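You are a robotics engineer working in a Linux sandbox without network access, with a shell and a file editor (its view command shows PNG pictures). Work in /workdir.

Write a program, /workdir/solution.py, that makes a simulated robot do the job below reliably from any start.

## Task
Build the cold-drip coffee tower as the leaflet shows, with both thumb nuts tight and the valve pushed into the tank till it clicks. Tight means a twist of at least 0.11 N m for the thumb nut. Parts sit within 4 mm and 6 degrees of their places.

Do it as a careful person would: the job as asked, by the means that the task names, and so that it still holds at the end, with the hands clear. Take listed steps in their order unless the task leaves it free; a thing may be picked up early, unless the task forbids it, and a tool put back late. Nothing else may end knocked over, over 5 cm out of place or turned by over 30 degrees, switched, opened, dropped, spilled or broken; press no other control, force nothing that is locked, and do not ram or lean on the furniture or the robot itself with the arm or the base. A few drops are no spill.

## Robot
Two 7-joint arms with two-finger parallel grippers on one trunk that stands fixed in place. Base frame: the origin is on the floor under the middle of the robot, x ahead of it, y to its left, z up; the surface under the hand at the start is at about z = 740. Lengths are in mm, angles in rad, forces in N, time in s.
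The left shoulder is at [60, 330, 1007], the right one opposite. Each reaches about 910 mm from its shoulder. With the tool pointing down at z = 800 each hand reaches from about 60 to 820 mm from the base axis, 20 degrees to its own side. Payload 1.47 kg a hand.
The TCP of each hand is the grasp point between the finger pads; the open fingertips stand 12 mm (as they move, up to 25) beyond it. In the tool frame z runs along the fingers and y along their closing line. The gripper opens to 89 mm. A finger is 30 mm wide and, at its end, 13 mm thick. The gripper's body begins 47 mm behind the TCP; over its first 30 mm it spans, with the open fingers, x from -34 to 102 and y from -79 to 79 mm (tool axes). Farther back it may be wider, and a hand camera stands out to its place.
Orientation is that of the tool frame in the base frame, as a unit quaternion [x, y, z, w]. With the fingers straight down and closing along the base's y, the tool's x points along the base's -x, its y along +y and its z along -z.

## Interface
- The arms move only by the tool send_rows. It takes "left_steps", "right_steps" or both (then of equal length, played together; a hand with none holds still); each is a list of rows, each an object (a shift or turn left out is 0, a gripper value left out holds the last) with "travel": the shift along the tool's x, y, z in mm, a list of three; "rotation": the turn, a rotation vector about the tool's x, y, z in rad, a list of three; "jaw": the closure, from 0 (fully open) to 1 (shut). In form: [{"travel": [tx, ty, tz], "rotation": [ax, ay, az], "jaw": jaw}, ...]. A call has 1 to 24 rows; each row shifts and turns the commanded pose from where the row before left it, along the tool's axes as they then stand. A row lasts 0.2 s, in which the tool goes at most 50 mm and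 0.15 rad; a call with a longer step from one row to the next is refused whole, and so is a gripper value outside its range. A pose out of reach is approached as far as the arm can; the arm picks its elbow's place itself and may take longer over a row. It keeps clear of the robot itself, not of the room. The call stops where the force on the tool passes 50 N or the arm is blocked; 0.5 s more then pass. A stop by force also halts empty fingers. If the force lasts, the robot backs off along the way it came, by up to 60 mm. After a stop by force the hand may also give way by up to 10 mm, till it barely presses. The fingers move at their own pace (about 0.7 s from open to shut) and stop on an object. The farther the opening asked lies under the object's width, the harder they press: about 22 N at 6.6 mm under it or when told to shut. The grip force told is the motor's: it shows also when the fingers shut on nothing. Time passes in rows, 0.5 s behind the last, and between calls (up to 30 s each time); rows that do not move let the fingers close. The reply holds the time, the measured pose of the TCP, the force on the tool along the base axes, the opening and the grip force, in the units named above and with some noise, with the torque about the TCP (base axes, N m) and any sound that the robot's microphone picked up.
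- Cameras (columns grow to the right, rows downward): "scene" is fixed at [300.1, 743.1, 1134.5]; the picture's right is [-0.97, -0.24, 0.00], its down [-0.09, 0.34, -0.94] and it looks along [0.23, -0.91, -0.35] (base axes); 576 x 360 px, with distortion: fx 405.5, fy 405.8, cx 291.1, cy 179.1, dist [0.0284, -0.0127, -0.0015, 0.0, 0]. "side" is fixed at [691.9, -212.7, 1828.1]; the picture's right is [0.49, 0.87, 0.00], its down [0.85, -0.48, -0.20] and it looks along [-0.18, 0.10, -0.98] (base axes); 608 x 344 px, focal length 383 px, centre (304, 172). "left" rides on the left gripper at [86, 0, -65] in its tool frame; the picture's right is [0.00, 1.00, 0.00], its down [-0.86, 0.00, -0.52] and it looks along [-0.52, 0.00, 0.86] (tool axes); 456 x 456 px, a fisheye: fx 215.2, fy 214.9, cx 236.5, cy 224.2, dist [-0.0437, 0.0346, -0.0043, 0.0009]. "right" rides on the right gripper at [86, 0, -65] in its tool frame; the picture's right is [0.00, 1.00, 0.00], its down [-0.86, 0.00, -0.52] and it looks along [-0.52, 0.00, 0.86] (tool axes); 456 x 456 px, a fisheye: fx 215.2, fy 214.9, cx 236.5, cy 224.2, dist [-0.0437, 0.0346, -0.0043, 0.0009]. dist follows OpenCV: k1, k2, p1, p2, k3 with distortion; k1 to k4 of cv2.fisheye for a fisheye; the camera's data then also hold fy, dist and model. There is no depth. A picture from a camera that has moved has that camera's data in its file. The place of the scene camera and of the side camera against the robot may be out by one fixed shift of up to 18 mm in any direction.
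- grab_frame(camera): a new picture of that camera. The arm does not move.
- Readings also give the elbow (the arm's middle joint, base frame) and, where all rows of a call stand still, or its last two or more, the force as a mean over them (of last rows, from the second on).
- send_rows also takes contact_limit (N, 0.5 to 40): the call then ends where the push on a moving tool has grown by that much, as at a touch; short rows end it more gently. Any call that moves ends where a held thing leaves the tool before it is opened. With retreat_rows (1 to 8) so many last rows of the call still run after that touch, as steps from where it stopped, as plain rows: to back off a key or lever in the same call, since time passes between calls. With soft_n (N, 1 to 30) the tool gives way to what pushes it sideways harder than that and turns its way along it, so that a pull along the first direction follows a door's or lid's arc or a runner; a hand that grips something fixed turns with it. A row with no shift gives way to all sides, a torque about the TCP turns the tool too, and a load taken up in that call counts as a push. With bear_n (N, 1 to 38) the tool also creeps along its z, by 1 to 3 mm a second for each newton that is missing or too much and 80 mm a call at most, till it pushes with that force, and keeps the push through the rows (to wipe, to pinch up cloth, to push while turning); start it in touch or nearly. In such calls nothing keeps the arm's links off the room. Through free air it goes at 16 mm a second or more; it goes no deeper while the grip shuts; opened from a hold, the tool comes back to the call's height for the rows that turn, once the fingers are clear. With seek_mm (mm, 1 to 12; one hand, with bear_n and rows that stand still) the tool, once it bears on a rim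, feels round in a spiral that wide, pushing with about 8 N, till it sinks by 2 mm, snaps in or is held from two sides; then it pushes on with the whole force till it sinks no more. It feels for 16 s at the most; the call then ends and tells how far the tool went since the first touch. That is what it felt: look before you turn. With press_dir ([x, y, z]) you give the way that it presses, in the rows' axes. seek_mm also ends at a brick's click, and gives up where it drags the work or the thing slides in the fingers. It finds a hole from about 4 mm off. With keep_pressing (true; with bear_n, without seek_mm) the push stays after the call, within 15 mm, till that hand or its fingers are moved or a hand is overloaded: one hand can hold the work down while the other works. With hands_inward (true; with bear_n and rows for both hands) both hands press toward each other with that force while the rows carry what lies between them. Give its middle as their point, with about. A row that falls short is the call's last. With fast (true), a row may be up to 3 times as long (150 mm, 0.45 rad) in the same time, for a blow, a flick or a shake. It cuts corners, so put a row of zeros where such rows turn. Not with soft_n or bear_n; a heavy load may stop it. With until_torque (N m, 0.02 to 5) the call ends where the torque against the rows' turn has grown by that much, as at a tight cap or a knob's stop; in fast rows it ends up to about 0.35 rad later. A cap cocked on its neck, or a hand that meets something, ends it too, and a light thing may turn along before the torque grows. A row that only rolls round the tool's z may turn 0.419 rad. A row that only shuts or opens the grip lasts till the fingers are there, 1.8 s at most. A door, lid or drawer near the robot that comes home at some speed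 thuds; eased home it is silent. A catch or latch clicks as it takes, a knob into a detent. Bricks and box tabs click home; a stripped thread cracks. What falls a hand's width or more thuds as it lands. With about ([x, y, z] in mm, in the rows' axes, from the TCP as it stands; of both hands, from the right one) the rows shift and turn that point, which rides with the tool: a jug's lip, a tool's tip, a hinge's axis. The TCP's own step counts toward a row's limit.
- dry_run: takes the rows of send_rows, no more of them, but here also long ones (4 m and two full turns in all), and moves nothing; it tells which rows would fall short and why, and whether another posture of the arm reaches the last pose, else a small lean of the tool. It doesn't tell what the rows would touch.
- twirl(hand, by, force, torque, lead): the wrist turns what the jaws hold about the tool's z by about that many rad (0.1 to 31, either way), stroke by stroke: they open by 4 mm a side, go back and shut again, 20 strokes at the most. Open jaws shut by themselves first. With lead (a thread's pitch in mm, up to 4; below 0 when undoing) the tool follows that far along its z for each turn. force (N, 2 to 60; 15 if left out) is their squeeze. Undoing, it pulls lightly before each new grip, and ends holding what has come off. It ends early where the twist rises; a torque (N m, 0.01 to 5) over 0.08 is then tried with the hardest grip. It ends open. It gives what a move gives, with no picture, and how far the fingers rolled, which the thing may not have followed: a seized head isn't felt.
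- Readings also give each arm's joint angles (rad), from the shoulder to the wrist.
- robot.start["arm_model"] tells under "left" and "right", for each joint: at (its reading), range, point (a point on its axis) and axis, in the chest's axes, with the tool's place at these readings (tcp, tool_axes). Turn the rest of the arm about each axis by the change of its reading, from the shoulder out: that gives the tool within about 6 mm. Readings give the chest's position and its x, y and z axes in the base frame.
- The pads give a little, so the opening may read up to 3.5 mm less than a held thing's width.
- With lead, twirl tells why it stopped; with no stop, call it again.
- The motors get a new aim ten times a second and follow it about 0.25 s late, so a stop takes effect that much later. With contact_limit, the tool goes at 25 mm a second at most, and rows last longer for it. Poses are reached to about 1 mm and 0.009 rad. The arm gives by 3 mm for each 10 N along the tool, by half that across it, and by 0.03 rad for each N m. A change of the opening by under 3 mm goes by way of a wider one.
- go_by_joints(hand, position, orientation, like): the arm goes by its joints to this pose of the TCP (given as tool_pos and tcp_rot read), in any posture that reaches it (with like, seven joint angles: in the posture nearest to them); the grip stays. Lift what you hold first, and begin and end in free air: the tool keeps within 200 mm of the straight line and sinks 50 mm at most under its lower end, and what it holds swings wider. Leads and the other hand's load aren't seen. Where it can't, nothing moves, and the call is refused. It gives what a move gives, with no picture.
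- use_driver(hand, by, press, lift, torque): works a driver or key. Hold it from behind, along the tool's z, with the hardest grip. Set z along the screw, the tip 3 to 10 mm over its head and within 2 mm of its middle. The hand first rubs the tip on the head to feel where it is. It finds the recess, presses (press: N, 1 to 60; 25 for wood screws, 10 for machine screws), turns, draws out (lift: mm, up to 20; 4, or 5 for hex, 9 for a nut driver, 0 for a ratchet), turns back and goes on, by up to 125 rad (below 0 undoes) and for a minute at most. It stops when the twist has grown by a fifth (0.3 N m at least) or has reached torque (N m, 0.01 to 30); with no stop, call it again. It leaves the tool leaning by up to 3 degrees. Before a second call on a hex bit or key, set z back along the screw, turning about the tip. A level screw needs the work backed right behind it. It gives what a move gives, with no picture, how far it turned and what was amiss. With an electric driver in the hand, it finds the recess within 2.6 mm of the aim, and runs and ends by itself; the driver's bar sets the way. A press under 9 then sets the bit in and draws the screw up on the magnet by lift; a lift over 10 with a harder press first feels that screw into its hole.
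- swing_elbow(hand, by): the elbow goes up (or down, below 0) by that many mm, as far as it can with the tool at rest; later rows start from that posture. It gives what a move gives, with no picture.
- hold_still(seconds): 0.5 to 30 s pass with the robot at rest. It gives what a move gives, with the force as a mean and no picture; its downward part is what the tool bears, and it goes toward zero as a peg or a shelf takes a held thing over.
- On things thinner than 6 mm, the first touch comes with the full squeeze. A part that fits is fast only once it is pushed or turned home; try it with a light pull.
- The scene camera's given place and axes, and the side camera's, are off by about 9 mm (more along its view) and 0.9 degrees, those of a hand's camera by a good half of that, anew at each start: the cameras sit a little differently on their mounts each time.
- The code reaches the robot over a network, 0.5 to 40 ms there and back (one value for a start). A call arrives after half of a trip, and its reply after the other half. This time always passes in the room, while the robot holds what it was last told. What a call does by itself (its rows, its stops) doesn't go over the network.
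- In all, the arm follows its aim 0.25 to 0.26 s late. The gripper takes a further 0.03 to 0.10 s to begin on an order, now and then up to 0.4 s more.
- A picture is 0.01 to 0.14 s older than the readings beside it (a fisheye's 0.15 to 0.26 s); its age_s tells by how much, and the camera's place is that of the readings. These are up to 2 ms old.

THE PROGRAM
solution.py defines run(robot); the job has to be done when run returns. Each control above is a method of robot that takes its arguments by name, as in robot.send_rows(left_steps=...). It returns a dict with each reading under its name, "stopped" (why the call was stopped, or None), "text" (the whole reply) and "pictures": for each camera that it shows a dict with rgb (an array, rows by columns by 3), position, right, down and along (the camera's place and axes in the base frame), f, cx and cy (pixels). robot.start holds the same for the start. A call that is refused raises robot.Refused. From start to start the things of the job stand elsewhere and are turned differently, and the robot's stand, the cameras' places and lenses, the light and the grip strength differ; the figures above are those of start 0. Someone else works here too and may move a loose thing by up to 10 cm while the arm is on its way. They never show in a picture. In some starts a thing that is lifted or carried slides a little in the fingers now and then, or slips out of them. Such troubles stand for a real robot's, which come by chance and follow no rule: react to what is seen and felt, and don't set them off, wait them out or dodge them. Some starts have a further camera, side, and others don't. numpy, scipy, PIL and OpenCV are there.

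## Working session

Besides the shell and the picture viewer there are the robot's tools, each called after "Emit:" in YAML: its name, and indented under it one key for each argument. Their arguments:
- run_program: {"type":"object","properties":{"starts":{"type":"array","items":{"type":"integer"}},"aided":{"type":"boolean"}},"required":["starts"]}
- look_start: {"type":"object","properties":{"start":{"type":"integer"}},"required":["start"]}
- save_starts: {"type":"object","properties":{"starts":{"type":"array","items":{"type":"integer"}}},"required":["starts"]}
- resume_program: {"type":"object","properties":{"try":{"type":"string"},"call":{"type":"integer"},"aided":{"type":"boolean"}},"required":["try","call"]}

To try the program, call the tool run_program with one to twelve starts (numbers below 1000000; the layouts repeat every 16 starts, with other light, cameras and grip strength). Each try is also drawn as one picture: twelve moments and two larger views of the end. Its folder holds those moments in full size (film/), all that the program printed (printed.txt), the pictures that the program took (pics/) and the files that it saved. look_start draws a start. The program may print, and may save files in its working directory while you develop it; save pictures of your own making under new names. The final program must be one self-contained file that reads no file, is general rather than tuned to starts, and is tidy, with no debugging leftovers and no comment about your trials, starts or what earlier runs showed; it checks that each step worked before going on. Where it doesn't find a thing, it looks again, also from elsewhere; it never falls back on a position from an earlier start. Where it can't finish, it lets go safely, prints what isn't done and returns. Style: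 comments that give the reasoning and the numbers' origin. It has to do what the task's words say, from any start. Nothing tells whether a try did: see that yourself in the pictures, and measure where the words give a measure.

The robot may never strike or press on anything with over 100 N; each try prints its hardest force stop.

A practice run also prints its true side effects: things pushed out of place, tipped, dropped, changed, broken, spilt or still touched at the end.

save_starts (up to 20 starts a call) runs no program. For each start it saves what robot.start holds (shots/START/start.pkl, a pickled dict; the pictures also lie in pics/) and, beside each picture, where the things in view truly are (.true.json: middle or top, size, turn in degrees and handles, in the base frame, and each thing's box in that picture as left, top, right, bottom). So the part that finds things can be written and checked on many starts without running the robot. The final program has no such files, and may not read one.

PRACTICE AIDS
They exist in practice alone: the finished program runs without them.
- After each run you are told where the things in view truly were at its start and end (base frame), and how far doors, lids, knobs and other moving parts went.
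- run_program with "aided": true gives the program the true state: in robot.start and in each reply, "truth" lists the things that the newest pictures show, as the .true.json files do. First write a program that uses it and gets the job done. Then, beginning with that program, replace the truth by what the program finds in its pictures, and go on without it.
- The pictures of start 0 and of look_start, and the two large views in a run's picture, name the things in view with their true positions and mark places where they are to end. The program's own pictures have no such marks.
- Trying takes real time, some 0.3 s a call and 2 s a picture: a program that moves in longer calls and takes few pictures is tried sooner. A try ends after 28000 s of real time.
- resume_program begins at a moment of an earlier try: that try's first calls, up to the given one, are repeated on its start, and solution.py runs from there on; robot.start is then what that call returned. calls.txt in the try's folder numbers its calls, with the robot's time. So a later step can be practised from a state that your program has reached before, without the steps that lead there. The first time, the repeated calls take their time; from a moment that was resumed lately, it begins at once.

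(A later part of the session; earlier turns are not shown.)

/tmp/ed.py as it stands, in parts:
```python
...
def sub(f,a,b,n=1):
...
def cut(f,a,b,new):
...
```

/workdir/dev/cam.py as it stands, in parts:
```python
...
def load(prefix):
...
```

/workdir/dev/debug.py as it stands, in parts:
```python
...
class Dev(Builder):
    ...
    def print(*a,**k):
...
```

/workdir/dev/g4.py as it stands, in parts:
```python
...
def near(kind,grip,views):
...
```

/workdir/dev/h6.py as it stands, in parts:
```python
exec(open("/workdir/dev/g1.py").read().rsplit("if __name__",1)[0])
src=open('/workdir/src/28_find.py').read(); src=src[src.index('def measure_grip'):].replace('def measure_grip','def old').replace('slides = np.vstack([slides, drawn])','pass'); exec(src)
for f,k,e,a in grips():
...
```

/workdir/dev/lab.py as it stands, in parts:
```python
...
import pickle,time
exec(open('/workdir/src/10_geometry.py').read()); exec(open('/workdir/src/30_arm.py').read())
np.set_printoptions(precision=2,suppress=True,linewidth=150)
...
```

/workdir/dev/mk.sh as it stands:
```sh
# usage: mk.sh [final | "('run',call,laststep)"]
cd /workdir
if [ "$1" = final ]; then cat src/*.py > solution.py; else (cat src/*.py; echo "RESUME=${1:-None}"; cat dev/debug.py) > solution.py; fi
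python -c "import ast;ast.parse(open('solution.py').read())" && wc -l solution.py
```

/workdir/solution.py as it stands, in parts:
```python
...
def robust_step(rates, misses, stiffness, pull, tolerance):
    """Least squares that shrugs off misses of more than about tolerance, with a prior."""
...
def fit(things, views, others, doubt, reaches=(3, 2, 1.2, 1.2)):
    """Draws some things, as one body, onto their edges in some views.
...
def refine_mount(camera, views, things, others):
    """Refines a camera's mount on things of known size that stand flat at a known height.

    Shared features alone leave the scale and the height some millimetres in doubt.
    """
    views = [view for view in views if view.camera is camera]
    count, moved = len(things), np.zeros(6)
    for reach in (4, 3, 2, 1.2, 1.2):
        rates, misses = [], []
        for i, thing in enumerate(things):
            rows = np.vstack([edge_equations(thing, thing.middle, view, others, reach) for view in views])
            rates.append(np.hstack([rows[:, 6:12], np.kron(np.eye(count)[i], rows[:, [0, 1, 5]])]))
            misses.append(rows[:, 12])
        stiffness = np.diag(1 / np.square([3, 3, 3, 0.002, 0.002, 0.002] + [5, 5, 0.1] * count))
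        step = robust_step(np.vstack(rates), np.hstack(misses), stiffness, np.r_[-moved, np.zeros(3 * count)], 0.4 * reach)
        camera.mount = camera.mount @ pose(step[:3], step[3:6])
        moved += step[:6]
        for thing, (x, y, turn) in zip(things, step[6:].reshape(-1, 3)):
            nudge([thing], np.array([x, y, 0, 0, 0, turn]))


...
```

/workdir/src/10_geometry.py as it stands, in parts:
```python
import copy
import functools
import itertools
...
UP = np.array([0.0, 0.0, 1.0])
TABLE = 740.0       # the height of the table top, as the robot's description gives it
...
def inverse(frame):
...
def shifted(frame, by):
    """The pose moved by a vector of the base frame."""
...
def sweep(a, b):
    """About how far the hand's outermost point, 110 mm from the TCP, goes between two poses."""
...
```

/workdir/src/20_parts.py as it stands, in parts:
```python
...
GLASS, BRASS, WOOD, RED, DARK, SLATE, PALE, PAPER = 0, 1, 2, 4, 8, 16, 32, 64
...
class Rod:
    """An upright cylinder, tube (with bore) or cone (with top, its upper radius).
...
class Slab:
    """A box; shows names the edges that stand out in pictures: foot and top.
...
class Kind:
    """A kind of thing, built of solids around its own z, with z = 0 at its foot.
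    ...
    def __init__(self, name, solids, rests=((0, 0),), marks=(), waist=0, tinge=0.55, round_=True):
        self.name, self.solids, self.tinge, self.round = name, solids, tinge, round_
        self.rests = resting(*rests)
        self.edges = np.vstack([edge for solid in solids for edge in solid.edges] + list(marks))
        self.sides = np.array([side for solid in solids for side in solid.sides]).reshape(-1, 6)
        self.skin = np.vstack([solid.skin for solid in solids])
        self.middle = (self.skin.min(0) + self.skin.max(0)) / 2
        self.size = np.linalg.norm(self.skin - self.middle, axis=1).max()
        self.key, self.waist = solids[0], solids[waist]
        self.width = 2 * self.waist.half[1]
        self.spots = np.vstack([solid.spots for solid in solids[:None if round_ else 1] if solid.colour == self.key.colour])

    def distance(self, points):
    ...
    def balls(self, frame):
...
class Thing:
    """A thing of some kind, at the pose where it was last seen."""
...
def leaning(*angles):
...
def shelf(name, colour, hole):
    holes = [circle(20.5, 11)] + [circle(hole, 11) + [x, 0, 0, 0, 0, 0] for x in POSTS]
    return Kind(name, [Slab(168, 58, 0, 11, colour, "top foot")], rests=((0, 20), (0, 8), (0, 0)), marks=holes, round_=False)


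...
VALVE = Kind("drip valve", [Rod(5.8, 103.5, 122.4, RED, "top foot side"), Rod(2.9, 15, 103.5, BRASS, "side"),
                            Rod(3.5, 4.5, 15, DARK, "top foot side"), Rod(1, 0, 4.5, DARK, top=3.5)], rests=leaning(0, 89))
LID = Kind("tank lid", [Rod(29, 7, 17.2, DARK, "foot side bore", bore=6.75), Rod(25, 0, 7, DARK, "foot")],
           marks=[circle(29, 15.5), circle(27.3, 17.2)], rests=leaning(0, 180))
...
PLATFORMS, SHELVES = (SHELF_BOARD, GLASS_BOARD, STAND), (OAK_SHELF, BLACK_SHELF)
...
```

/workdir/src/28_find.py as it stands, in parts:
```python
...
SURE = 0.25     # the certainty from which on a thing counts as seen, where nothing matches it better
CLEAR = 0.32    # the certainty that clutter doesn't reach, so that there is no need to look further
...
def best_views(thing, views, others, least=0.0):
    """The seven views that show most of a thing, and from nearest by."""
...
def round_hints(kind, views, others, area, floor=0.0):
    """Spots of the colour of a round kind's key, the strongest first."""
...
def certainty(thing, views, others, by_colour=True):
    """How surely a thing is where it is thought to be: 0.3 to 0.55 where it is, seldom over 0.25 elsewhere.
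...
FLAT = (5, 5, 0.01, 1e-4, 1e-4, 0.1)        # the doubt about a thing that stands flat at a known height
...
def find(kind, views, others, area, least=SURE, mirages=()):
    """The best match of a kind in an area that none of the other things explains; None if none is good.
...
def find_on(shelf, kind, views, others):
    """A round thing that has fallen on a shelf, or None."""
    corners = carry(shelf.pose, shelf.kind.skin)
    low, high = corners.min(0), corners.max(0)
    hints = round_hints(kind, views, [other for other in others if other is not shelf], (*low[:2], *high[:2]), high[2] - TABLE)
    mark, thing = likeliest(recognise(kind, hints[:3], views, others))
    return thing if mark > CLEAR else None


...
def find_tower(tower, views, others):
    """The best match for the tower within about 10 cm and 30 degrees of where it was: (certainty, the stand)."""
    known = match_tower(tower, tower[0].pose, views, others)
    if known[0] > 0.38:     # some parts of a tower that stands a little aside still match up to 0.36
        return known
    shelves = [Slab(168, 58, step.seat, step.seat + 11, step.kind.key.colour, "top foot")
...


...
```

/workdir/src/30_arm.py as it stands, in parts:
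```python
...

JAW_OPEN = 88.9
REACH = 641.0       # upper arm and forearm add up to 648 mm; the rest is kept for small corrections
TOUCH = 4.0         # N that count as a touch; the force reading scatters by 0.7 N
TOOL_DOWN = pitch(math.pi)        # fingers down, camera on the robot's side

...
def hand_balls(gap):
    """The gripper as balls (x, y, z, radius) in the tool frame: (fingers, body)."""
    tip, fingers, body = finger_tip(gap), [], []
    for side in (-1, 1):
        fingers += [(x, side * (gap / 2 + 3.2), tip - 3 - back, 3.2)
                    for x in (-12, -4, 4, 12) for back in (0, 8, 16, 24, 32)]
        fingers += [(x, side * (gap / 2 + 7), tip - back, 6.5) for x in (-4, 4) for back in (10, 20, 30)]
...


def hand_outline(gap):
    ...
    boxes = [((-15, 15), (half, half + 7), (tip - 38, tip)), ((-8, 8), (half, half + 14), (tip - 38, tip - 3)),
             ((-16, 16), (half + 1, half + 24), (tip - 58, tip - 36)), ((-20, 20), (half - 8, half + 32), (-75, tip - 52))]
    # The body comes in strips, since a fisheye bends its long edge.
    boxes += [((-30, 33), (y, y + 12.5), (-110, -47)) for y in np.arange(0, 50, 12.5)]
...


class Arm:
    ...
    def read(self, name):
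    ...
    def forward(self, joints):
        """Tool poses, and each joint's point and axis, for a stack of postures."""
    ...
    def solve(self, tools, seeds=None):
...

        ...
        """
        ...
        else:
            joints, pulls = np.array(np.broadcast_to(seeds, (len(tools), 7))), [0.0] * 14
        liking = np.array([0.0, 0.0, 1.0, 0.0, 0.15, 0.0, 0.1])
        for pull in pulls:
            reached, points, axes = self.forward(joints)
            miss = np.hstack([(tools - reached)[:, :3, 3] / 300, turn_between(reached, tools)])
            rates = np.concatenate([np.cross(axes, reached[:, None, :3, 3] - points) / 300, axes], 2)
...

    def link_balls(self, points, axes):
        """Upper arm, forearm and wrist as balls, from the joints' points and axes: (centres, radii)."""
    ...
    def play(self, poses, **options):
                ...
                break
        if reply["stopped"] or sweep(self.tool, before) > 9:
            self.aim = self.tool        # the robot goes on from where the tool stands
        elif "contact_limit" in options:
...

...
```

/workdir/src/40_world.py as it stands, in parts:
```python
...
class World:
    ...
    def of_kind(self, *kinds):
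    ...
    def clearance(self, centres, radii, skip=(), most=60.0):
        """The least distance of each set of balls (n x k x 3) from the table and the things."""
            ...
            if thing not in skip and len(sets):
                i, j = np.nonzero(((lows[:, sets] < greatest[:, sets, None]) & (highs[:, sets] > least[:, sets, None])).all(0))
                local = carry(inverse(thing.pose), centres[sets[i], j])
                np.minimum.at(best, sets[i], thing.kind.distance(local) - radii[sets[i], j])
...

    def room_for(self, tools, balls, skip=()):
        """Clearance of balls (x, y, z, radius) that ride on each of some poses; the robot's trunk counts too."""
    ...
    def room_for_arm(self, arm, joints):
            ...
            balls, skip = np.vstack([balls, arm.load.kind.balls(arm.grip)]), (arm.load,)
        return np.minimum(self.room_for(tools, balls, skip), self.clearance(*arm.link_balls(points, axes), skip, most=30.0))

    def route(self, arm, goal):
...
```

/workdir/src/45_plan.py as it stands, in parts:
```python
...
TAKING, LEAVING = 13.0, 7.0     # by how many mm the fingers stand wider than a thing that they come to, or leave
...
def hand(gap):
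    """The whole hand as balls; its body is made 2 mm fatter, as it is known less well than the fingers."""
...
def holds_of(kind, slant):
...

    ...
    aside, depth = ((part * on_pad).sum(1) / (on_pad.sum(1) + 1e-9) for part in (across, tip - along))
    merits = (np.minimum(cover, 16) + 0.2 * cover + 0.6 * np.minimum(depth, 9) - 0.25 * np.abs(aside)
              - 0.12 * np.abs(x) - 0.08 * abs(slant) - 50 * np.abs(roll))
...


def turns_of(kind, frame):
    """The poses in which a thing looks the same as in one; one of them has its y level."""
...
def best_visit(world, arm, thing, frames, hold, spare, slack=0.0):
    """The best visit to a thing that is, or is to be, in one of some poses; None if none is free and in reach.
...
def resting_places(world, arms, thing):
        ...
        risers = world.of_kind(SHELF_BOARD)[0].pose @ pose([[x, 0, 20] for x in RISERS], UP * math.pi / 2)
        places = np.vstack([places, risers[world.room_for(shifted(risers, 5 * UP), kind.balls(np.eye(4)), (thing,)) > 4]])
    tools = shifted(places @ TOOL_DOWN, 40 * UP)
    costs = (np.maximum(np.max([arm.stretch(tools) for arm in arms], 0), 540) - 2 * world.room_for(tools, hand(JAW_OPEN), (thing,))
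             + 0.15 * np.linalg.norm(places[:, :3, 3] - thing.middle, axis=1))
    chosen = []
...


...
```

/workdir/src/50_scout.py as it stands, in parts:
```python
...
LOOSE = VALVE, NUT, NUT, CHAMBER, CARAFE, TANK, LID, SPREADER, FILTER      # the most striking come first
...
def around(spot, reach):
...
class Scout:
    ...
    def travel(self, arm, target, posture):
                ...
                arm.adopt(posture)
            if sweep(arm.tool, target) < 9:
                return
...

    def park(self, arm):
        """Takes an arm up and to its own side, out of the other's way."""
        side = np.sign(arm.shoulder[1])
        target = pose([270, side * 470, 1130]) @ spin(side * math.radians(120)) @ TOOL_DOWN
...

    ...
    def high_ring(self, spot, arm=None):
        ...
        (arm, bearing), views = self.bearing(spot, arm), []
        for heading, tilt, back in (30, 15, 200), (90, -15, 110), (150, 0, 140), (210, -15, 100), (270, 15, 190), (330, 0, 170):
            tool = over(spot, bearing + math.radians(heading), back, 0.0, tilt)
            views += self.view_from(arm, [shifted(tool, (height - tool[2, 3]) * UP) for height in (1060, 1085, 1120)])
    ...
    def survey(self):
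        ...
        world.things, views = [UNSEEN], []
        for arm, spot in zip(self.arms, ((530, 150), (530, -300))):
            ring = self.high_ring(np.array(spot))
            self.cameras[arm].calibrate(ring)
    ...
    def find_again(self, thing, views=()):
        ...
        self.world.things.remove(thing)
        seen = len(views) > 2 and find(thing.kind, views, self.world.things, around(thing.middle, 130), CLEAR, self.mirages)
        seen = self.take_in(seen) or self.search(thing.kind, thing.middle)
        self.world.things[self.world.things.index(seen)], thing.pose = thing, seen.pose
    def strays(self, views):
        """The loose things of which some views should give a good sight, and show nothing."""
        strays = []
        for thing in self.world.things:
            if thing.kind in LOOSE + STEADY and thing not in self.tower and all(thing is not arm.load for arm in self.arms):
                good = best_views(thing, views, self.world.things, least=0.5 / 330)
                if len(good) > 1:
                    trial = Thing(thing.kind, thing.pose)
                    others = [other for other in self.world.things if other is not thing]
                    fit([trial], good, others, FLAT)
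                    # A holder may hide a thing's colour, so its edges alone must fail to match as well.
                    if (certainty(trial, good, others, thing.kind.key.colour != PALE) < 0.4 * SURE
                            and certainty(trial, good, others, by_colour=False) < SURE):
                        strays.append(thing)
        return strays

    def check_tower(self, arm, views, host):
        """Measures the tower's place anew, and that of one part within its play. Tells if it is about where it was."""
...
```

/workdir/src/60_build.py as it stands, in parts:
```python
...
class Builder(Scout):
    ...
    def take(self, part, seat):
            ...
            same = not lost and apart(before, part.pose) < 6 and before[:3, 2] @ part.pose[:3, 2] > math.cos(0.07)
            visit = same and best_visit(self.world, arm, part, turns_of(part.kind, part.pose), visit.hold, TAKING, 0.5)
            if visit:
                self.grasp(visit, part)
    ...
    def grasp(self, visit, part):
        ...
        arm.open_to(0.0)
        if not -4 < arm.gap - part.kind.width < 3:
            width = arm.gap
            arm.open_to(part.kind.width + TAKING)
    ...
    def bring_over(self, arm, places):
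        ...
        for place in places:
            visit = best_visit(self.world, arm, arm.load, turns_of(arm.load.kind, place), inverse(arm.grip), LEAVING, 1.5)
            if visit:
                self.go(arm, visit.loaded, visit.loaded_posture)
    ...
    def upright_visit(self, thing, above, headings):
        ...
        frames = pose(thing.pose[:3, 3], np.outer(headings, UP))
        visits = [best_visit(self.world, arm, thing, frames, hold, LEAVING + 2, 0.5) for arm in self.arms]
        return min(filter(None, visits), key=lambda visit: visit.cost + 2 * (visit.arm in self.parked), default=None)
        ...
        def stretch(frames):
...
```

```bash
cd /workdir; cat > /tmp/e.py <<'E'
exec(open('/workdir/dev/ed.py').read())
sub('10_geometry.py','import copy\n','''"""Builds the cold-drip coffee tower of the leaflet.

The hand cameras are calibrated from a ring of views, and every thing is found by matching a model of its shape to
the colours and edges in several pictures. The things then serve as obstacles for planning holds and ways. Each part
is looked at from close by before it is taken, its place in the fingers and the tower are measured again just above
its seat, it is lowered by feel, and it is looked at once more when it sits. Whatever has been moved, has slipped or
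sits badly is sought and taken again.

Lengths are in mm, forces in N, and angles in rad unless degrees are named.
"""
import copy
''')
sub('20_parts.py','''        self.spots = np.vstack([solid.spots for solid in solids[:None if round_ else 1] if solid.colour == self.key.colour])
''','''        coloured = [solid for solid in solids if solid.colour == self.key.colour] if round_ else [self.key]
        self.spots = np.vstack([solid.spots for solid in coloured])
''')
sub('20_parts.py','''    return Kind(name, [Slab(168, 58, 0, 11, colour, "top foot")], rests=((0, 20), (0, 8), (0, 0)), marks=holes, round_=False)
''','''    rests = (0, 20), (0, 8), (0, 0)     # on its risers, on a board or on the table
    return Kind(name, [Slab(168, 58, 0, 11, colour, "top foot")], rests, marks=holes, round_=False)
''')
sub('20_parts.py','''Rod(1, 0, 4.5, DARK, top=3.5)], rests=leaning(0, 89))''','''Rod(1, 0, 4.5, DARK, top=3.5)],
             rests=leaning(0, 89))''')
sub('27_fit.py','''        step = robust_step(np.vstack(rates), np.hstack(misses), stiffness, np.r_[-moved, np.zeros(3 * count)], 0.4 * reach)
''','''        pull = np.r_[-moved, np.zeros(3 * count)]
        step = robust_step(np.vstack(rates), np.hstack(misses), stiffness, pull, 0.4 * reach)
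''')
sub('28_find.py','''    hints = round_hints(kind, views, [other for other in others if other is not shelf], (*low[:2], *high[:2]), high[2] - TABLE)
''','''    rest = [other for other in others if other is not shelf]
    hints = round_hints(kind, views, rest, (*low[:2], *high[:2]), high[2] - TABLE)
''')
sub('30_arm.py','''(tip - 58, tip - 36)), ((-20, 20)''','''(tip - 58, tip - 36)),
             ((-20, 20)''')
sub('40_world.py','''                i, j = np.nonzero(((lows[:, sets] < greatest[:, sets, None]) & (highs[:, sets] > least[:, sets, None])).all(0))
''','''                near = (lows[:, sets] < greatest[:, sets, None]) & (highs[:, sets] > least[:, sets, None])
                i, j = np.nonzero(near.all(0))
''')
sub('40_world.py','''        return np.minimum(self.room_for(tools, balls, skip), self.clearance(*arm.link_balls(points, axes), skip, most=30.0))
''','''        links = self.clearance(*arm.link_balls(points, axes), skip, most=30.0)
        return np.minimum(self.room_for(tools, balls, skip), links)
''')
sub('45_plan.py','''        places = np.vstack([places, risers[world.room_for(shifted(risers, 5 * UP), kind.balls(np.eye(4)), (thing,)) > 4]])
''','''        vacant = world.room_for(shifted(risers, 5 * UP), kind.balls(np.eye(4)), (thing,)) > 4
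        places = np.vstack([places, risers[vacant]])
''')
sub('45_plan.py','''    costs = (np.maximum(np.max([arm.stretch(tools) for arm in arms], 0), 540) - 2 * world.room_for(tools, hand(JAW_OPEN), (thing,))
             + 0.15''','''    stretch = np.max([arm.stretch(tools) for arm in arms], 0)
    # With 100 mm of reach to spare an arm can take any hold; from there on room for the hand and a short way count.
    costs = (np.maximum(stretch, REACH - 100) - 2 * world.room_for(tools, hand(JAW_OPEN), (thing,))
             + 0.15''')
sub('50_scout.py','''        for heading, tilt, back in (30, 15, 200), (90, -15, 110), (150, 0, 140), (210, -15, 100), (270, 15, 190), (330, 0, 170):
''','''        for heading, tilt, back in zip(range(30, 360, 60), (15, -15, 0, -15, 15, 0), (200, 110, 140, 100, 190, 170)):
''')
sub('50_scout.py','''        seen = len(views) > 2 and find(thing.kind, views, self.world.things, around(thing.middle, 130), CLEAR, self.mirages)
''','''        area = around(thing.middle, 130)        # it may have been moved by 10 cm, and have toppled
        seen = len(views) > 2 and find(thing.kind, views, self.world.things, area, CLEAR, self.mirages)
''')
cut('50_scout.py','''        strays = []
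''','    def check_tower','''        strays = []
        for thing in self.world.of_kind(*LOOSE, *SHELVES):
            # Good views show seven tenths of it from 330 mm, or all of it from twice as far.
            good = best_views(thing, views, self.world.things, least=0.7 ** 2 / 330)
            if len(good) > 1 and thing not in self.tower:
                trial = Thing(thing.kind, thing.pose)
                others = [other for other in self.world.things if other is not thing]
                fit([trial], good, others, FLAT)
                # A holder may hide a thing's colour, so its edges alone must fail to match as well.
                if (certainty(trial, good, others, thing.kind.key.colour != PALE) < 0.4 * SURE
                        and certainty(trial, good, others, by_colour=False) < SURE):
                    strays.append(thing)
        return strays

''')
sub('60_build.py','''            visit = best_visit(self.world, arm, arm.load, turns_of(arm.load.kind, place), inverse(arm.grip), LEAVING, 1.5)
''','''            frames = turns_of(arm.load.kind, place)
            visit = best_visit(self.world, arm, arm.load, frames, inverse(arm.grip), LEAVING, slack=1.5)
''')
sub('60_build.py','''            visit = same and best_visit(self.world, arm, part, turns_of(part.kind, part.pose), visit.hold, TAKING, 0.5)
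''','''            frames = turns_of(part.kind, part.pose)
            visit = same and best_visit(self.world, arm, part, frames, visit.hold, TAKING, slack=0.5)
''')
sub('60_build.py','frames, hold, LEAVING + 2, 0.5)','frames, hold, LEAVING + 2, slack=0.5)')
E
python /tmp/e.py; awk 'length>120 {print FILENAME":"FNR": "length": "$0}' src/*.py; grep -n 'strays' src/*.py; bash dev/mk.sh; python - <<'E'
import ast,re
src=''.join(open('/workdir/src/'+f).read() for f in sorted(__import__('os').listdir('/workdir/src')) if f.endswith('.py'))
t=ast.parse(src)
names=set()
for n in ast.walk(t):
    if isinstance(n,(ast.FunctionDef,ast.ClassDef)): names.add(n.name)
    if isinstance(n,ast.Attribute) and isinstance(n.ctx,ast.Store): names.add(n.attr)
for n in t.body:
    if isinstance(n,ast.Assign):
        for x in ast.walk(n):
            if isinstance(x,ast.Name) and isinstance(x.ctx,ast.Store): names.add(x.id)
print([n for n in names if len(re.findall(r'\b'+n+r'\b',src))<2])
for f in ast.walk(t):
    if isinstance(f,ast.FunctionDef):
        st={x.id for x in ast.walk(f) if isinstance(x,ast.Name) and isinstance(x.ctx,ast.Store)}|{a.arg for a in f.args.args}
        ld={x.id for x in ast.walk(f) if isinstance(x,ast.Name) and isinstance(x.ctx,ast.Load)}
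        if st-ld-{'_','self'}: print(f.name,st-ld-{'_','self'})
E
```

```text
src/50_scout.py:221:    def strays(self, views):
src/50_scout.py:223:        strays = []
src/50_scout.py:234:                    strays.append(thing)
src/50_scout.py:235:        return strays
src/60_build.py:117:            lost += [thing for thing in self.strays(views) if thing not in sought]
2304 solution.py
[]
```

```bash
cd /workdir; cat > /tmp/e.py <<'E'
exec(open('/workdir/dev/ed.py').read())
sub('30_arm.py','JAW_OPEN = 88.9\n','JAW_OPEN = 88.9     # what the opening reads at its widest\n')
sub('30_arm.py','''    """The gripper as balls (x, y, z, radius) in the tool frame: (fingers, body)."""
''','''    """The gripper as balls (x, y, z, radius) in the tool frame: (fingers, body).

    The sizes are those of the robot's description, and where that is silent, measured in pictures of the hand.
    """
''')
sub('30_arm.py','''        liking = np.array([0.0, 0.0, 1.0, 0.0, 0.15, 0.0, 0.1])
        for pull in pulls:
            reached, points, axes = self.forward(joints)
''','''        # Damped least squares, with 300 mm counting as much as 1 rad; the pull draws the rolling joints toward 0.
        liking = np.array([0.0, 0.0, 1.0, 0.0, 0.15, 0.0, 0.1])
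        for pull in pulls:
            reached, points, axes = self.forward(joints)
''')
sub('30_arm.py','''        if reply["stopped"] or sweep(self.tool, before) > 9:
''','''        if reply["stopped"] or sweep(self.tool, before) > FALLEN_SHORT:
''')
sub('30_arm.py','''TOOL_DOWN = pitch''','''FALLEN_SHORT = 9.0  # a miss beyond the arm's error of 2 mm at the hand's rim, and its give under a touch or a load
TOOL_DOWN = pitch''')
sub('50_scout.py','if sweep(arm.tool, target) < 9:','if sweep(arm.tool, target) < FALLEN_SHORT:')
sub('50_scout.py','''        """Takes an arm up and to its own side, out of the other's way."""
''','''        """Takes an arm to its own side and near its shoulder, out of the other's way and higher than the tower."""
''')
sub('50_scout.py','''        for arm, spot in zip(self.arms, ((530, 150), (530, -300))):
''','''        # Each arm looks at its half of the table, in the middle of its reach.
        for arm, spot in zip(self.arms, ((530, 150), (530, -300))):
''')
sub('60_build.py','''        if not -4 < arm.gap - part.kind.width < 3:
''','''        # The opening reads up to 3.5 mm too little, and a part that isn't quite square to the pads a little more.
        if not -4 < arm.gap - part.kind.width < 3:
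''')
sub('28_find.py','''    if known[0] > 0.38:     # some parts of a tower that stands a little aside still match up to 0.36
''','''    if known[0] > 1.2 * CLEAR:      # of a tower that stands a little aside, some long edges may still match
''')
sub('45_plan.py','''    merits = (np.minimum(cover, 16)''','''    # A load may slide by 6 mm or so at a time, so the first 16 mm of cover count most, and 9 mm of pad below it.
    merits = (np.minimum(cover, 16)''')
sub('45_plan.py','''    # A load may slide by 6 mm or so at a time, so the first 16 mm of cover count most, and 9 mm of pad below it.
''','''    # A hold should outlast a small slide, so the first 16 mm of cover count most, and 9 mm of pad beyond it.
''')
E
python /tmp/e.py; awk 'length>120 {print FILENAME":"FNR": "length": "$0}' src/*.py; bash dev/mk.sh
```

```text
2312 solution.py
```

Emit:
run_program:
  starts: [80,82,83,84,85,86,88,89,90,91,93,94]
  aided: true

```text
start 80: the program ran to its end; ended at 2687 s after 1441 calls; force stops 0; side effects: none; picture: runs/031_start80/film.png
truly, at the start (base frame, mm): drip stand middle [528.0, -130.0, 864.0], turned -90.0 degrees; small carafe middle [456.0, -346.0, 785.0], turned 100.0 degrees; oak shelf middle [537.0, 128.0, 765.0], turned -94.0 degrees; grounds chamber middle [672.0, -462.0, 783.0], turned 26.0 degrees; filter disc middle [604.0, -542.0, 759.0], turned -161.0 degrees; drip spreader middle [481.0, -555.0, 748.0], turned -45.0 degrees; black shelf middle [632.0, 121.0, 765.0], turned -94.0 degrees; water tank middle [647.0, -181.0, 788.0], turned 44.0 degrees; tank lid middle [384.0, 279.0, 753.0], turned 72.0 degrees; thumb nut middle [599.0, 260.0, 752.0], turned 171.0 degrees; thumb nut middle [491.0, 249.0, 757.0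], turned -106.0 degrees; drip valve middle [585.0, -445.0, 809.0], turned -90.0 degrees; shelf board middle [522.0, 129.0, 750.0], turned -94.0 degrees; glassware board middle [525.0, -385.0, 762.0], turned -90.0 degrees; tower leaflet middle [810.0, -120.0, 873.0], turned -90.0 degrees
truly, at the end (base frame, mm): drip stand middle [526.0, -130.0, 864.0], turned -90.0 degrees; small carafe middle [525.0, -129.0, 799.0], turned 84.0 degrees; oak shelf middle [527.0, -129.0, 880.0], turned -90.0 degrees; grounds chamber middle [528.0, -130.0, 885.0], turned 109.0 degrees; filter disc middle [529.0, -131.0, 890.0], turned -162.0 degrees; drip spreader middle [528.0, -129.0, 921.0], turned -46.0 degrees; black shelf middle [525.0, -129.0, 970.0], turned -90.0 degrees; water tank middle [525.0, -129.0, 997.0], turned 34.0 degrees; tank lid middle [525.0, -130.0, 1047.0], turned -47.0 degrees; thumb nut middle [526.0, -64.0, 985.0], turned 58.0 degrees; thumb nut middle [526.0, -196.0, 985.0], turned -77.0 degrees; drip valve middle [525.0, -129.0, 1019.0], turned -41.0 degrees
Looking for the grounds chamber again.
Setback: the fingers met something on their way in.
Setback: the fingers met something on their way in.
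Looking for the grounds chamber again.
Setback: the grounds chamber is nowhere to be seen.
Setback: the water tank has left the fingers.
Looking for the water tank again.
The tower is built.
sim 2687 real 4367 cpu 344

start 82: the program ran to its end; ended at 1272 s after 585 calls; force stops 0; side effects: none; picture: runs/031_start82/film.png
truly, at the start (base frame, mm): drip stand middle [557.0, -139.0, 864.0], turned 95.0 degrees; small carafe middle [427.0, -342.0, 785.0], turned -18.0 degrees; oak shelf middle [488.0, 149.0, 765.0], turned -90.0 degrees; grounds chamber middle [525.0, -304.0, 783.0], turned -106.0 degrees; filter disc middle [313.0, -533.0, 759.0], turned -172.0 degrees; drip spreader middle [419.0, -559.0, 748.0], turned 118.0 degrees; black shelf middle [583.0, 149.0, 765.0], turned -90.0 degrees; water tank middle [589.0, -440.0, 796.0], turned 162.0 degrees; tank lid middle [361.0, 143.0, 756.0], turned 69.0 degrees; thumb nut middle [350.0, 240.0, 757.0], turned -179.0 degrees; thumb nut middle [481.0, 308.0, 749.0], turned 56.0 degrees; drip valve middle [531.0, -439.0, 809.0], turned -92.0 degrees; glassware board middle [472.0, -378.0, 762.0], turned -92.0 degrees; shelf board middle [473.0, 149.0, 750.0], turned -90.0 degrees; tower leaflet middle [758.0, -64.0, 873.0], turned -88.0 degrees
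truly, at the end (base frame, mm): drip stand middle [557.0, -138.0, 864.0], turned 97.0 degrees; small carafe middle [556.0, -139.0, 799.0], turned -17.0 degrees; oak shelf middle [557.0, -139.0, 880.0], turned -84.0 degrees; grounds chamber middle [557.0, -140.0, 885.0], turned -77.0 degrees; filter disc middle [558.0, -140.0, 890.0], turned 145.0 degrees; drip spreader middle [558.0, -140.0, 921.0], turned 178.0 degrees; black shelf middle [557.0, -137.0, 970.0], turned -84.0 degrees; water tank middle [557.0, -137.0, 997.0], turned -137.0 degrees; tank lid middle [558.0, -138.0, 1047.0], turned 8.0 degrees; thumb nut middle [564.0, -204.0, 985.0], turned 73.0 degrees; thumb nut middle [549.0, -72.0, 985.0], turned 27.0 degrees; drip valve middle [557.0, -137.0, 1019.0], turned -61.0 degrees; glassware board middle [472.0, -378.0, 762.0], turned -92.0 degrees; fresh cartridge middle [540.0, 668.0, 825.0], turned -90.0 degrees
The tower is built.
sim 1272 real 2170 cpu 123

start 83: the program ran to its end; ended at 1382 s after 605 calls; force stops 0; side effects: none; picture: runs/031_start83/film.png
truly, at the start (base frame, mm): drip stand middle [438.0, -105.0, 864.0], turned 59.0 degrees; small carafe middle [295.0, -305.0, 782.0], turned 127.0 degrees; oak shelf middle [494.0, 166.0, 765.0], turned -89.0 degrees; grounds chamber middle [602.0, -64.0, 775.0], turned -36.0 degrees; filter disc middle [427.0, -460.0, 767.0], turned 39.0 degrees; drip spreader middle [550.0, -511.0, 754.0], turned 25.0 degrees; black shelf middle [589.0, 167.0, 765.0], turned -89.0 degrees; water tank middle [548.0, -279.0, 796.0], turned 142.0 degrees; tank lid middle [315.0, 94.0, 755.0], turned 161.0 degrees; thumb nut middle [509.0, 303.0, 753.0], turned -169.0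 degrees; thumb nut middle [399.0, 251.0, 757.0], turned -142.0 degrees; drip valve middle [535.0, -445.0, 809.0], turned -90.0 degrees; shelf board middle [479.0, 166.0, 750.0], turned -89.0 degrees; tower leaflet middle [762.0, -135.0, 873.0], turned -91.0 degrees; glassware board middle [475.0, -385.0, 762.0], turned -90.0 degrees; scrap tray middle [535.0, 460.0, 755.0], turned -90.0 degrees
truly, at the end (base frame, mm): drip stand middle [437.0, -104.0, 864.0], turned 58.0 degrees; small carafe middle [437.0, -106.0, 799.0], turned 128.0 degrees; oak shelf middle [438.0, -106.0, 880.0], turned -122.0 degrees; grounds chamber middle [437.0, -106.0, 885.0], turned -65.0 degrees; filter disc middle [437.0, -107.0, 890.0], turned 34.0 degrees; drip spreader middle [437.0, -107.0, 921.0], turned 28.0 degrees; black shelf middle [438.0, -105.0, 970.0], turned -122.0 degrees; water tank middle [438.0, -105.0, 997.0], turned 172.0 degrees; tank lid middle [438.0, -105.0, 1047.0], turned 63.0 degrees; thumb nut middle [403.0, -161.0, 985.0], turned 109.0 degrees; thumb nut middle [472.0, -48.0, 985.0], turned -130.0 degrees; drip valve middle [438.0, -105.0, 1019.0], turned -44.0 degrees; glassware board middle [475.0, -385.0, 762.0], turned -90.0 degrees
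The tower is built.
sim 1382 real 2367 cpu 208

start 84: the program ran to its end; ended at 1130 s after 611 calls; force stops 0; side effects: none; picture: runs/031_start84/film.png
truly, at the start (base frame, mm): drip stand middle [636.0, -65.0, 864.0], turned -4.0 degrees; small carafe middle [768.0, -344.0, 785.0], turned 74.0 degrees; oak shelf middle [651.0, 136.0, 765.0], turned -90.0 degrees; grounds chamber middle [668.0, -295.0, 783.0], turned 83.0 degrees; filter disc middle [620.0, -446.0, 767.0], turned -79.0 degrees; drip spreader middle [476.0, -391.0, 756.0], turned -27.0 degrees; black shelf middle [746.0, 135.0, 765.0], turned -90.0 degrees; water tank middle [731.0, -186.0, 788.0], turned -69.0 degrees; tank lid middle [551.0, 346.0, 749.0], turned 73.0 degrees; thumb nut middle [489.0, 156.0, 757.0], turned -47.0 degrees; thumb nut middle [578.0, 198.0, 757.0], turned 51.0 degrees; drip valve middle [687.0, -411.0, 809.0], turned -83.0 degrees; shelf board middle [636.0, 136.0, 750.0], turned -90.0 degrees
truly, at the end (base frame, mm): drip stand middle [559.0, -65.0, 864.0], turned -5.0 degrees; small carafe middle [559.0, -64.0, 799.0], turned 105.0 degrees; oak shelf middle [559.0, -64.0, 880.0], turned -5.0 degrees; grounds chamber middle [560.0, -64.0, 885.0], turned 113.0 degrees; filter disc middle [561.0, -63.0, 890.0], turned -19.0 degrees; drip spreader middle [561.0, -64.0, 921.0], turned 17.0 degrees; black shelf middle [559.0, -65.0, 970.0], turned 176.0 degrees; water tank middle [731.0, -186.0, 788.0], turned -69.0 degrees; tank lid middle [551.0, 346.0, 749.0], turned 73.0 degrees; thumb nut middle [489.0, 156.0, 757.0], turned -47.0 degrees; thumb nut middle [578.0, 198.0, 757.0], turned 51.0 degrees; drip valve middle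 [687.0, -411.0, 809.0], turned -83.0 degrees
Setback: the stand is nowhere to be seen.
Looking for the black shelf again.
Setback: the black shelf is nowhere to be seen.
Giving up: the same step has failed again and again
Not done: black shelf, thumb nut, thumb nut, water tank, drip valve, tank lid.
sim 1130 real 1724 cpu 152

start 85: the program ran to its end; ended at 1494 s after 739 calls; force stops 0; side effects: none; picture: runs/031_start85/film.png
truly, at the start (base frame, mm): drip stand middle [596.0, 14.0, 864.0], turned -23.0 degrees; small carafe middle [514.0, -428.0, 782.0], turned 162.0 degrees; oak shelf middle [640.0, 245.0, 765.0], turned -90.0 degrees; grounds chamber middle [595.0, -145.0, 775.0], turned -160.0 degrees; filter disc middle [705.0, -432.0, 759.0], turned 158.0 degrees; drip spreader middle [761.0, -318.0, 756.0], turned 3.0 degrees; black shelf middle [735.0, 245.0, 765.0], turned -90.0 degrees; water tank middle [619.0, -310.0, 796.0], turned -39.0 degrees; tank lid middle [467.0, 190.0, 756.0], turned 3.0 degrees; thumb nut middle [576.0, 283.0, 757.0], turned 153.0 degrees; thumb nut middle [455.0, 358.0, 753.0], turned -161.0 degrees; drip valve middle [685.0, -345.0, 809.0], turned -90.0 degrees; shelf board middle [625.0, 245.0, 750.0], turned -90.0 degrees; scrap tray middle [685.0, 560.0, 755.0], turned -90.0 degrees
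truly, at the end (base frame, mm): drip stand middle [537.0, 31.0, 864.0], turned -16.0 degrees; small carafe middle [538.0, 32.0, 799.0], turned -156.0 degrees; oak shelf middle [538.0, 31.0, 880.0], turned -17.0 degrees; grounds chamber middle [539.0, 31.0, 885.0], turned -153.0 degrees; filter disc middle [540.0, 31.0, 890.0], turned -102.0 degrees; drip spreader middle [539.0, 31.0, 921.0], turned 59.0 degrees; black shelf middle [536.0, 31.0, 970.0], turned -16.0 degrees; water tank middle [537.0, 31.0, 997.0], turned -9.0 degrees; tank lid middle [538.0, 31.0, 1047.0], turned 2.0 degrees; thumb nut middle [600.0, 13.0, 985.0], turned -173.0 degrees; thumb nut middle [474.0, 50.0, 985.0], turned 170.0 degrees; drip valve middle [537.0, 31.0, 1019.0], turned -75.0 degrees
Setback: the thumb nut has left the fingers.
Looking for the thumb nut again.
Looking for the thumb nut again.
The tower is built.
sim 1494 real 2416 cpu 157

start 86: the program ran to its end; ended at 1419 s after 670 calls; force stops 0; side effects: none; picture: runs/031_start86/film.png
truly, at the start (base frame, mm): drip stand middle [560.0, -203.0, 864.0], turned -19.0 degrees; small carafe middle [536.0, -592.0, 777.0], turned -50.0 degrees; oak shelf middle [532.0, 116.0, 765.0], turned -87.0 degrees; grounds chamber middle [456.0, -365.0, 783.0], turned 63.0 degrees; filter disc middle [594.0, -403.0, 767.0], turned 64.0 degrees; drip spreader middle [672.0, -416.0, 756.0], turned 89.0 degrees; black shelf middle [627.0, 120.0, 765.0], turned -87.0 degrees; water tank middle [503.0, -494.0, 796.0], turned -108.0 degrees; tank lid middle [430.0, 82.0, 756.0], turned -80.0 degrees; thumb nut middle [459.0, 152.0, 757.0], turned -166.0 degrees; thumb nut middle [342.0, 36.0, 752.0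], turned -81.0 degrees; drip valve middle [585.0, -495.0, 809.0], turned -90.0 degrees; shelf board middle [517.0, 115.0, 750.0], turned -87.0 degrees; glassware board middle [525.0, -435.0, 762.0], turned -90.0 degrees; tower leaflet middle [805.0, -129.0, 873.0], turned -89.0 degrees
truly, at the end (base frame, mm): drip stand middle [560.0, -203.0, 864.0], turned -20.0 degrees; small carafe middle [561.0, -203.0, 799.0], turned 19.0 degrees; oak shelf middle [561.0, -203.0, 880.0], turned 160.0 degrees; grounds chamber middle [562.0, -203.0, 885.0], turned 61.0 degrees; filter disc middle [562.0, -204.0, 890.0], turned 33.0 degrees; drip spreader middle [562.0, -204.0, 921.0], turned 74.0 degrees; black shelf middle [561.0, -203.0, 970.0], turned -20.0 degrees; water tank middle [561.0, -203.0, 997.0], turned -29.0 degrees; tank lid middle [561.0, -203.0, 1047.0], turned -110.0 degrees; thumb nut middle [622.0, -226.0, 985.0], turned 157.0 degrees; thumb nut middle [498.0, -181.0, 985.0], turned 72.0 degrees; drip valve middle [561.0, -203.0, 1019.0], turned -53.0 degrees
Setback: the thumb nut has left the fingers.
Looking for the thumb nut again.
The tower is built.
sim 1419 real 2429 cpu 167

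start 88: the program ran to its end; ended at 1299 s after 597 calls; force stops 0; side effects: none; picture: runs/031_start88/film.png
truly, at the start (base frame, mm): drip stand middle [554.0, -79.0, 864.0], turned 0.0 degrees; small carafe middle [697.0, -373.0, 785.0], turned 138.0 degrees; oak shelf middle [592.0, 150.0, 765.0], turned -87.0 degrees; grounds chamber middle [571.0, -455.0, 783.0], turned 90.0 degrees; filter disc middle [442.0, -297.0, 767.0], turned 63.0 degrees; drip spreader middle [417.0, -459.0, 755.0], turned -169.0 degrees; black shelf middle [687.0, 155.0, 765.0], turned -87.0 degrees; water tank middle [693.0, -193.0, 788.0], turned 148.0 degrees; tank lid middle [550.0, 331.0, 749.0], turned 105.0 degrees; thumb nut middle [405.0, 222.0, 754.0], turned -152.0 degrees; thumb nut middle [527.0, 179.0, 757.0], turned 103.0 degrees; drip valve middle [640.0, -411.0, 809.0], turned -88.0 degrees; shelf board middle [577.0, 149.0, 750.0], turned -87.0 degrees; glassware board middle [579.0, -353.0, 762.0], turned -88.0 degrees
truly, at the end (base frame, mm): drip stand middle [555.0, -80.0, 864.0], turned 0.0 degrees; small carafe middle [554.0, -80.0, 799.0], turned -162.0 degrees; oak shelf middle [555.0, -81.0, 880.0], turned -180.0 degrees; grounds chamber middle [556.0, -80.0, 885.0], turned 136.0 degrees; filter disc middle [557.0, -80.0, 890.0], turned 94.0 degrees; drip spreader middle [556.0, -81.0, 921.0], turned -114.0 degrees; black shelf middle [555.0, -81.0, 970.0], turned 0.0 degrees; water tank middle [555.0, -81.0, 997.0], turned 179.0 degrees; tank lid middle [555.0, -80.0, 1047.0], turned 166.0 degrees; thumb nut middle [489.0, -81.0, 985.0], turned -161.0 degrees; thumb nut middle [621.0, -79.0, 985.0], turned 8.0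 degrees; drip valve middle [555.0, -81.0, 1019.0], turned 17.0 degrees
Looking for the filter disc again.
The tower is built.
sim 1299 real 2233 cpu 131

start 89: the program ran to its end; ended at 1264 s after 577 calls; force stops 0; side effects: none; picture: runs/031_start89/film.png
truly, at the start (base frame, mm): drip stand middle [508.0, -64.0, 864.0], turned 8.0 degrees; small carafe middle [432.0, -316.0, 785.0], turned 27.0 degrees; oak shelf middle [590.0, 145.0, 765.0], turned -90.0 degrees; grounds chamber middle [664.0, -241.0, 775.0], turned 175.0 degrees; filter disc middle [449.0, -564.0, 759.0], turned 125.0 degrees; drip spreader middle [538.0, -448.0, 756.0], turned 24.0 degrees; black shelf middle [685.0, 145.0, 765.0], turned -90.0 degrees; water tank middle [569.0, -181.0, 788.0], turned 97.0 degrees; tank lid middle [488.0, 304.0, 749.0], turned 22.0 degrees; thumb nut middle [428.0, 160.0, 757.0], turned 85.0 degrees; thumb nut middle [485.0, 184.0, 757.0], turned 39.0 degrees; drip valve middle [635.0, -445.0, 809.0], turned -90.0 degrees; shelf board middle [575.0, 145.0, 750.0], turned -90.0 degrees; glassware board middle [575.0, -385.0, 762.0], turned -90.0 degrees
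truly, at the end (base frame, mm): drip stand middle [508.0, -63.0, 864.0], turned 8.0 degrees; small carafe middle [508.0, -64.0, 799.0], turned 87.0 degrees; oak shelf middle [507.0, -64.0, 880.0], turned -172.0 degrees; grounds chamber middle [507.0, -64.0, 885.0], turned -171.0 degrees; filter disc middle [508.0, -65.0, 890.0], turned 139.0 degrees; drip spreader middle [507.0, -65.0, 921.0], turned 10.0 degrees; black shelf middle [508.0, -63.0, 970.0], turned -172.0 degrees; water tank middle [507.0, -63.0, 997.0], turned 157.0 degrees; tank lid middle [508.0, -63.0, 1047.0], turned -68.0 degrees; thumb nut middle [442.0, -72.0, 985.0], turned 69.0 degrees; thumb nut middle [573.0, -55.0, 985.0], turned -38.0 degrees; drip valve middle [507.0, -63.0, 1019.0], turned -45.0 degrees
The tower is built.
sim 1264 real 2189 cpu 133

start 90: the program ran to its end; ended at 1295 s after 584 calls; force stops 0; side effects: none; picture: runs/031_start90/film.png
truly, at the start (base frame, mm): drip stand middle [468.0, -52.0, 864.0], turned 86.0 degrees; small carafe middle [514.0, -331.0, 785.0], turned 174.0 degrees; oak shelf middle [540.0, 195.0, 765.0], turned -90.0 degrees; grounds chamber middle [562.0, -485.0, 764.0], turned 28.0 degrees; filter disc middle [587.0, -299.0, 767.0], turned 99.0 degrees; drip spreader middle [684.0, -479.0, 748.0], turned 49.0 degrees; black shelf middle [635.0, 195.0, 765.0], turned -90.0 degrees; water tank middle [619.0, -205.0, 796.0], turned -28.0 degrees; tank lid middle [445.0, 176.0, 756.0], turned 69.0 degrees; thumb nut middle [450.0, 323.0, 754.0], turned -173.0 degrees; thumb nut middle [353.0, 134.0, 753.0], turned 69.0 degrees; drip valve middle [594.0, -363.0, 809.0], turned -87.0 degrees; shelf board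 middle [525.0, 195.0, 750.0], turned -90.0 degrees; glassware board middle [530.0, -306.0, 762.0], turned -87.0 degrees
truly, at the end (base frame, mm): drip stand middle [467.0, -52.0, 864.0], turned 86.0 degrees; small carafe middle [466.0, -51.0, 799.0], turned 174.0 degrees; oak shelf middle [467.0, -52.0, 880.0], turned -94.0 degrees; grounds chamber middle [467.0, -51.0, 885.0], turned 159.0 degrees; filter disc middle [466.0, -52.0, 890.0], turned 93.0 degrees; drip spreader middle [467.0, -51.0, 921.0], turned 79.0 degrees; black shelf middle [466.0, -52.0, 970.0], turned -94.0 degrees; water tank middle [467.0, -52.0, 997.0], turned 2.0 degrees; tank lid middle [467.0, -51.0, 1047.0], turned 54.0 degrees; thumb nut middle [462.0, -117.0, 985.0], turned -12.0 degrees; thumb nut middle [472.0, 14.0, 985.0], turned 78.0 degrees; drip valve middle [467.0, -52.0, 1019.0], turned -58.0 degrees
The tower is built.
sim 1296 real 2217 cpu 145

start 91: the program ran to its end; ended at 178 s after 106 calls; force stops 0; side effects: none; picture: runs/031_start91/film.png
truly, at the start (base frame, mm): drip stand middle [565.0, -227.0, 864.0], turned -83.0 degrees; small carafe middle [657.0, -656.0, 777.0], turned -160.0 degrees; oak shelf middle [640.0, 45.0, 765.0], turned -90.0 degrees; grounds chamber middle [697.0, -466.0, 783.0], turned 106.0 degrees; filter disc middle [639.0, -547.0, 767.0], turned 32.0 degrees; drip spreader middle [570.0, -604.0, 756.0], turned 148.0 degrees; black shelf middle [735.0, 45.0, 765.0], turned -90.0 degrees; water tank middle [703.0, -154.0, 788.0], turned 169.0 degrees; tank lid middle [466.0, 100.0, 756.0], turned 1.0 degrees; thumb nut middle [579.0, 67.0, 757.0], turned 85.0 degrees; thumb nut middle [556.0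, 190.0, 749.0], turned -10.0 degrees; drip valve middle [685.0, -545.0, 809.0], turned -90.0 degrees; shelf board middle [625.0, 45.0, 750.0], turned -90.0 degrees
truly, at the end (base frame, mm): drip stand middle [565.0, -227.0, 864.0], turned -83.0 degrees; small carafe middle [657.0, -656.0, 777.0], turned -160.0 degrees; oak shelf middle [640.0, 45.0, 765.0], turned -90.0 degrees; grounds chamber middle [697.0, -466.0, 783.0], turned 106.0 degrees; filter disc middle [639.0, -547.0, 767.0], turned 32.0 degrees; drip spreader middle [570.0, -604.0, 756.0], turned 148.0 degrees; black shelf middle [735.0, 45.0, 765.0], turned -90.0 degrees; water tank middle [703.0, -154.0, 788.0], turned 169.0 degrees; tank lid middle [466.0, 100.0, 756.0], turned 1.0 degrees; thumb nut middle [579.0, 67.0, 757.0], turned 85.0 degrees; thumb nut middle [556.0, 190.0, 749.0], turned -10.0 degrees; drip valve middle [685.0, -545.0, 809.0], turned -90.0 degrees
Giving up: the glassware board is nowhere to be seen
Not done: carafe, oak shelf, grounds chamber, filter disc, drip spreader, black shelf, thumb nut, thumb nut, water tank, drip valve, tank lid.
sim 178 real 249 cpu 19

start 93: the program ran to its end; ended at 1336 s after 629 calls; force stops 0; side effects: none; picture: runs/031_start93/film.png
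truly, at the start (base frame, mm): drip stand middle [587.0, -181.0, 864.0], turned 52.0 degrees; small carafe middle [627.0, -563.0, 783.0], turned -150.0 degrees; oak shelf middle [643.0, 84.0, 765.0], turned -91.0 degrees; grounds chamber middle [739.0, -154.0, 775.0], turned -138.0 degrees; filter disc middle [459.0, -380.0, 763.0], turned 132.0 degrees; drip spreader middle [549.0, -405.0, 756.0], turned -137.0 degrees; black shelf middle [738.0, 83.0, 765.0], turned -91.0 degrees; water tank middle [795.0, -472.0, 788.0], turned -41.0 degrees; tank lid middle [538.0, 102.0, 756.0], turned -173.0 degrees; thumb nut middle [693.0, 211.0, 754.0], turned -108.0 degrees; thumb nut middle [471.0, 241.0, 749.0], turned -173.0 degrees; drip valve middle [688.0, -493.0, 809.0], turned -92.0 degrees; shelf board middle [628.0, 85.0, 750.0], turned -91.0 degrees; glassware board middle [631.0, -431.0, 762.0], turned -92.0 degrees
truly, at the end (base frame, mm): drip stand middle [587.0, -180.0, 864.0], turned 52.0 degrees; small carafe middle [587.0, -180.0, 799.0], turned -145.0 degrees; oak shelf middle [587.0, -181.0, 880.0], turned 52.0 degrees; grounds chamber middle [588.0, -181.0, 885.0], turned -168.0 degrees; filter disc middle [588.0, -181.0, 890.0], turned -155.0 degrees; drip spreader middle [589.0, -181.0, 921.0], turned -106.0 degrees; black shelf middle [587.0, -180.0, 970.0], turned -128.0 degrees; water tank middle [588.0, -180.0, 997.0], turned 34.0 degrees; tank lid middle [588.0, -179.0, 1047.0], turned 127.0 degrees; thumb nut middle [547.0, -232.0, 985.0], turned 116.0 degrees; thumb nut middle [627.0, -128.0, 985.0], turned 67.0 degrees; drip valve middle [588.0, -180.0, 1019.0], turned -47.0 degrees
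The tower is built.
sim 1336 real 2209 cpu 135

start 94: the program ran to its end; ended at 1382 s after 640 calls; force stops 0; side effects: none; picture: runs/031_start94/film.png
truly, at the start (base frame, mm): drip stand middle [561.0, -211.0, 864.0], turned -93.0 degrees; small carafe middle [477.0, -511.0, 785.0], turned 150.0 degrees; oak shelf middle [640.0, 45.0, 765.0], turned -90.0 degrees; grounds chamber middle [556.0, -367.0, 783.0], turned -31.0 degrees; filter disc middle [499.0, -671.0, 759.0], turned -100.0 degrees; drip spreader middle [620.0, -582.0, 756.0], turned -56.0 degrees; black shelf middle [735.0, 45.0, 765.0], turned -90.0 degrees; water tank middle [735.0, -299.0, 788.0], turned 111.0 degrees; tank lid middle [556.0, 32.0, 756.0], turned 43.0 degrees; thumb nut middle [495.0, 151.0, 757.0], turned -124.0 degrees; thumb nut middle [554.0, 179.0, 749.0], turned -98.0 degrees; drip valve middle [685.0, -545.0, 809.0], turned -90.0 degrees; shelf board middle [625.0, 45.0, 750.0], turned -90.0 degrees
truly, at the end (base frame, mm): drip stand middle [560.0, -211.0, 864.0], turned -92.0 degrees; small carafe middle [561.0, -210.0, 799.0], turned 151.0 degrees; oak shelf middle [560.0, -211.0, 880.0], turned -92.0 degrees; grounds chamber middle [561.0, -212.0, 885.0], turned -16.0 degrees; filter disc middle [562.0, -211.0, 890.0], turned -94.0 degrees; drip spreader middle [562.0, -212.0, 921.0], turned 35.0 degrees; black shelf middle [560.0, -210.0, 970.0], turned -92.0 degrees; water tank middle [561.0, -210.0, 997.0], turned 126.0 degrees; tank lid middle [561.0, -210.0, 1047.0], turned 28.0 degrees; thumb nut middle [563.0, -145.0, 985.0], turned 146.0 degrees; thumb nut middle [557.0, -277.0, 985.0], turned -146.0 degrees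; drip valve middle [561.0, -210.0, 1019.0], turned -60.0 degrees
The tower is built.
sim 1382 real 2344 cpu 160
```

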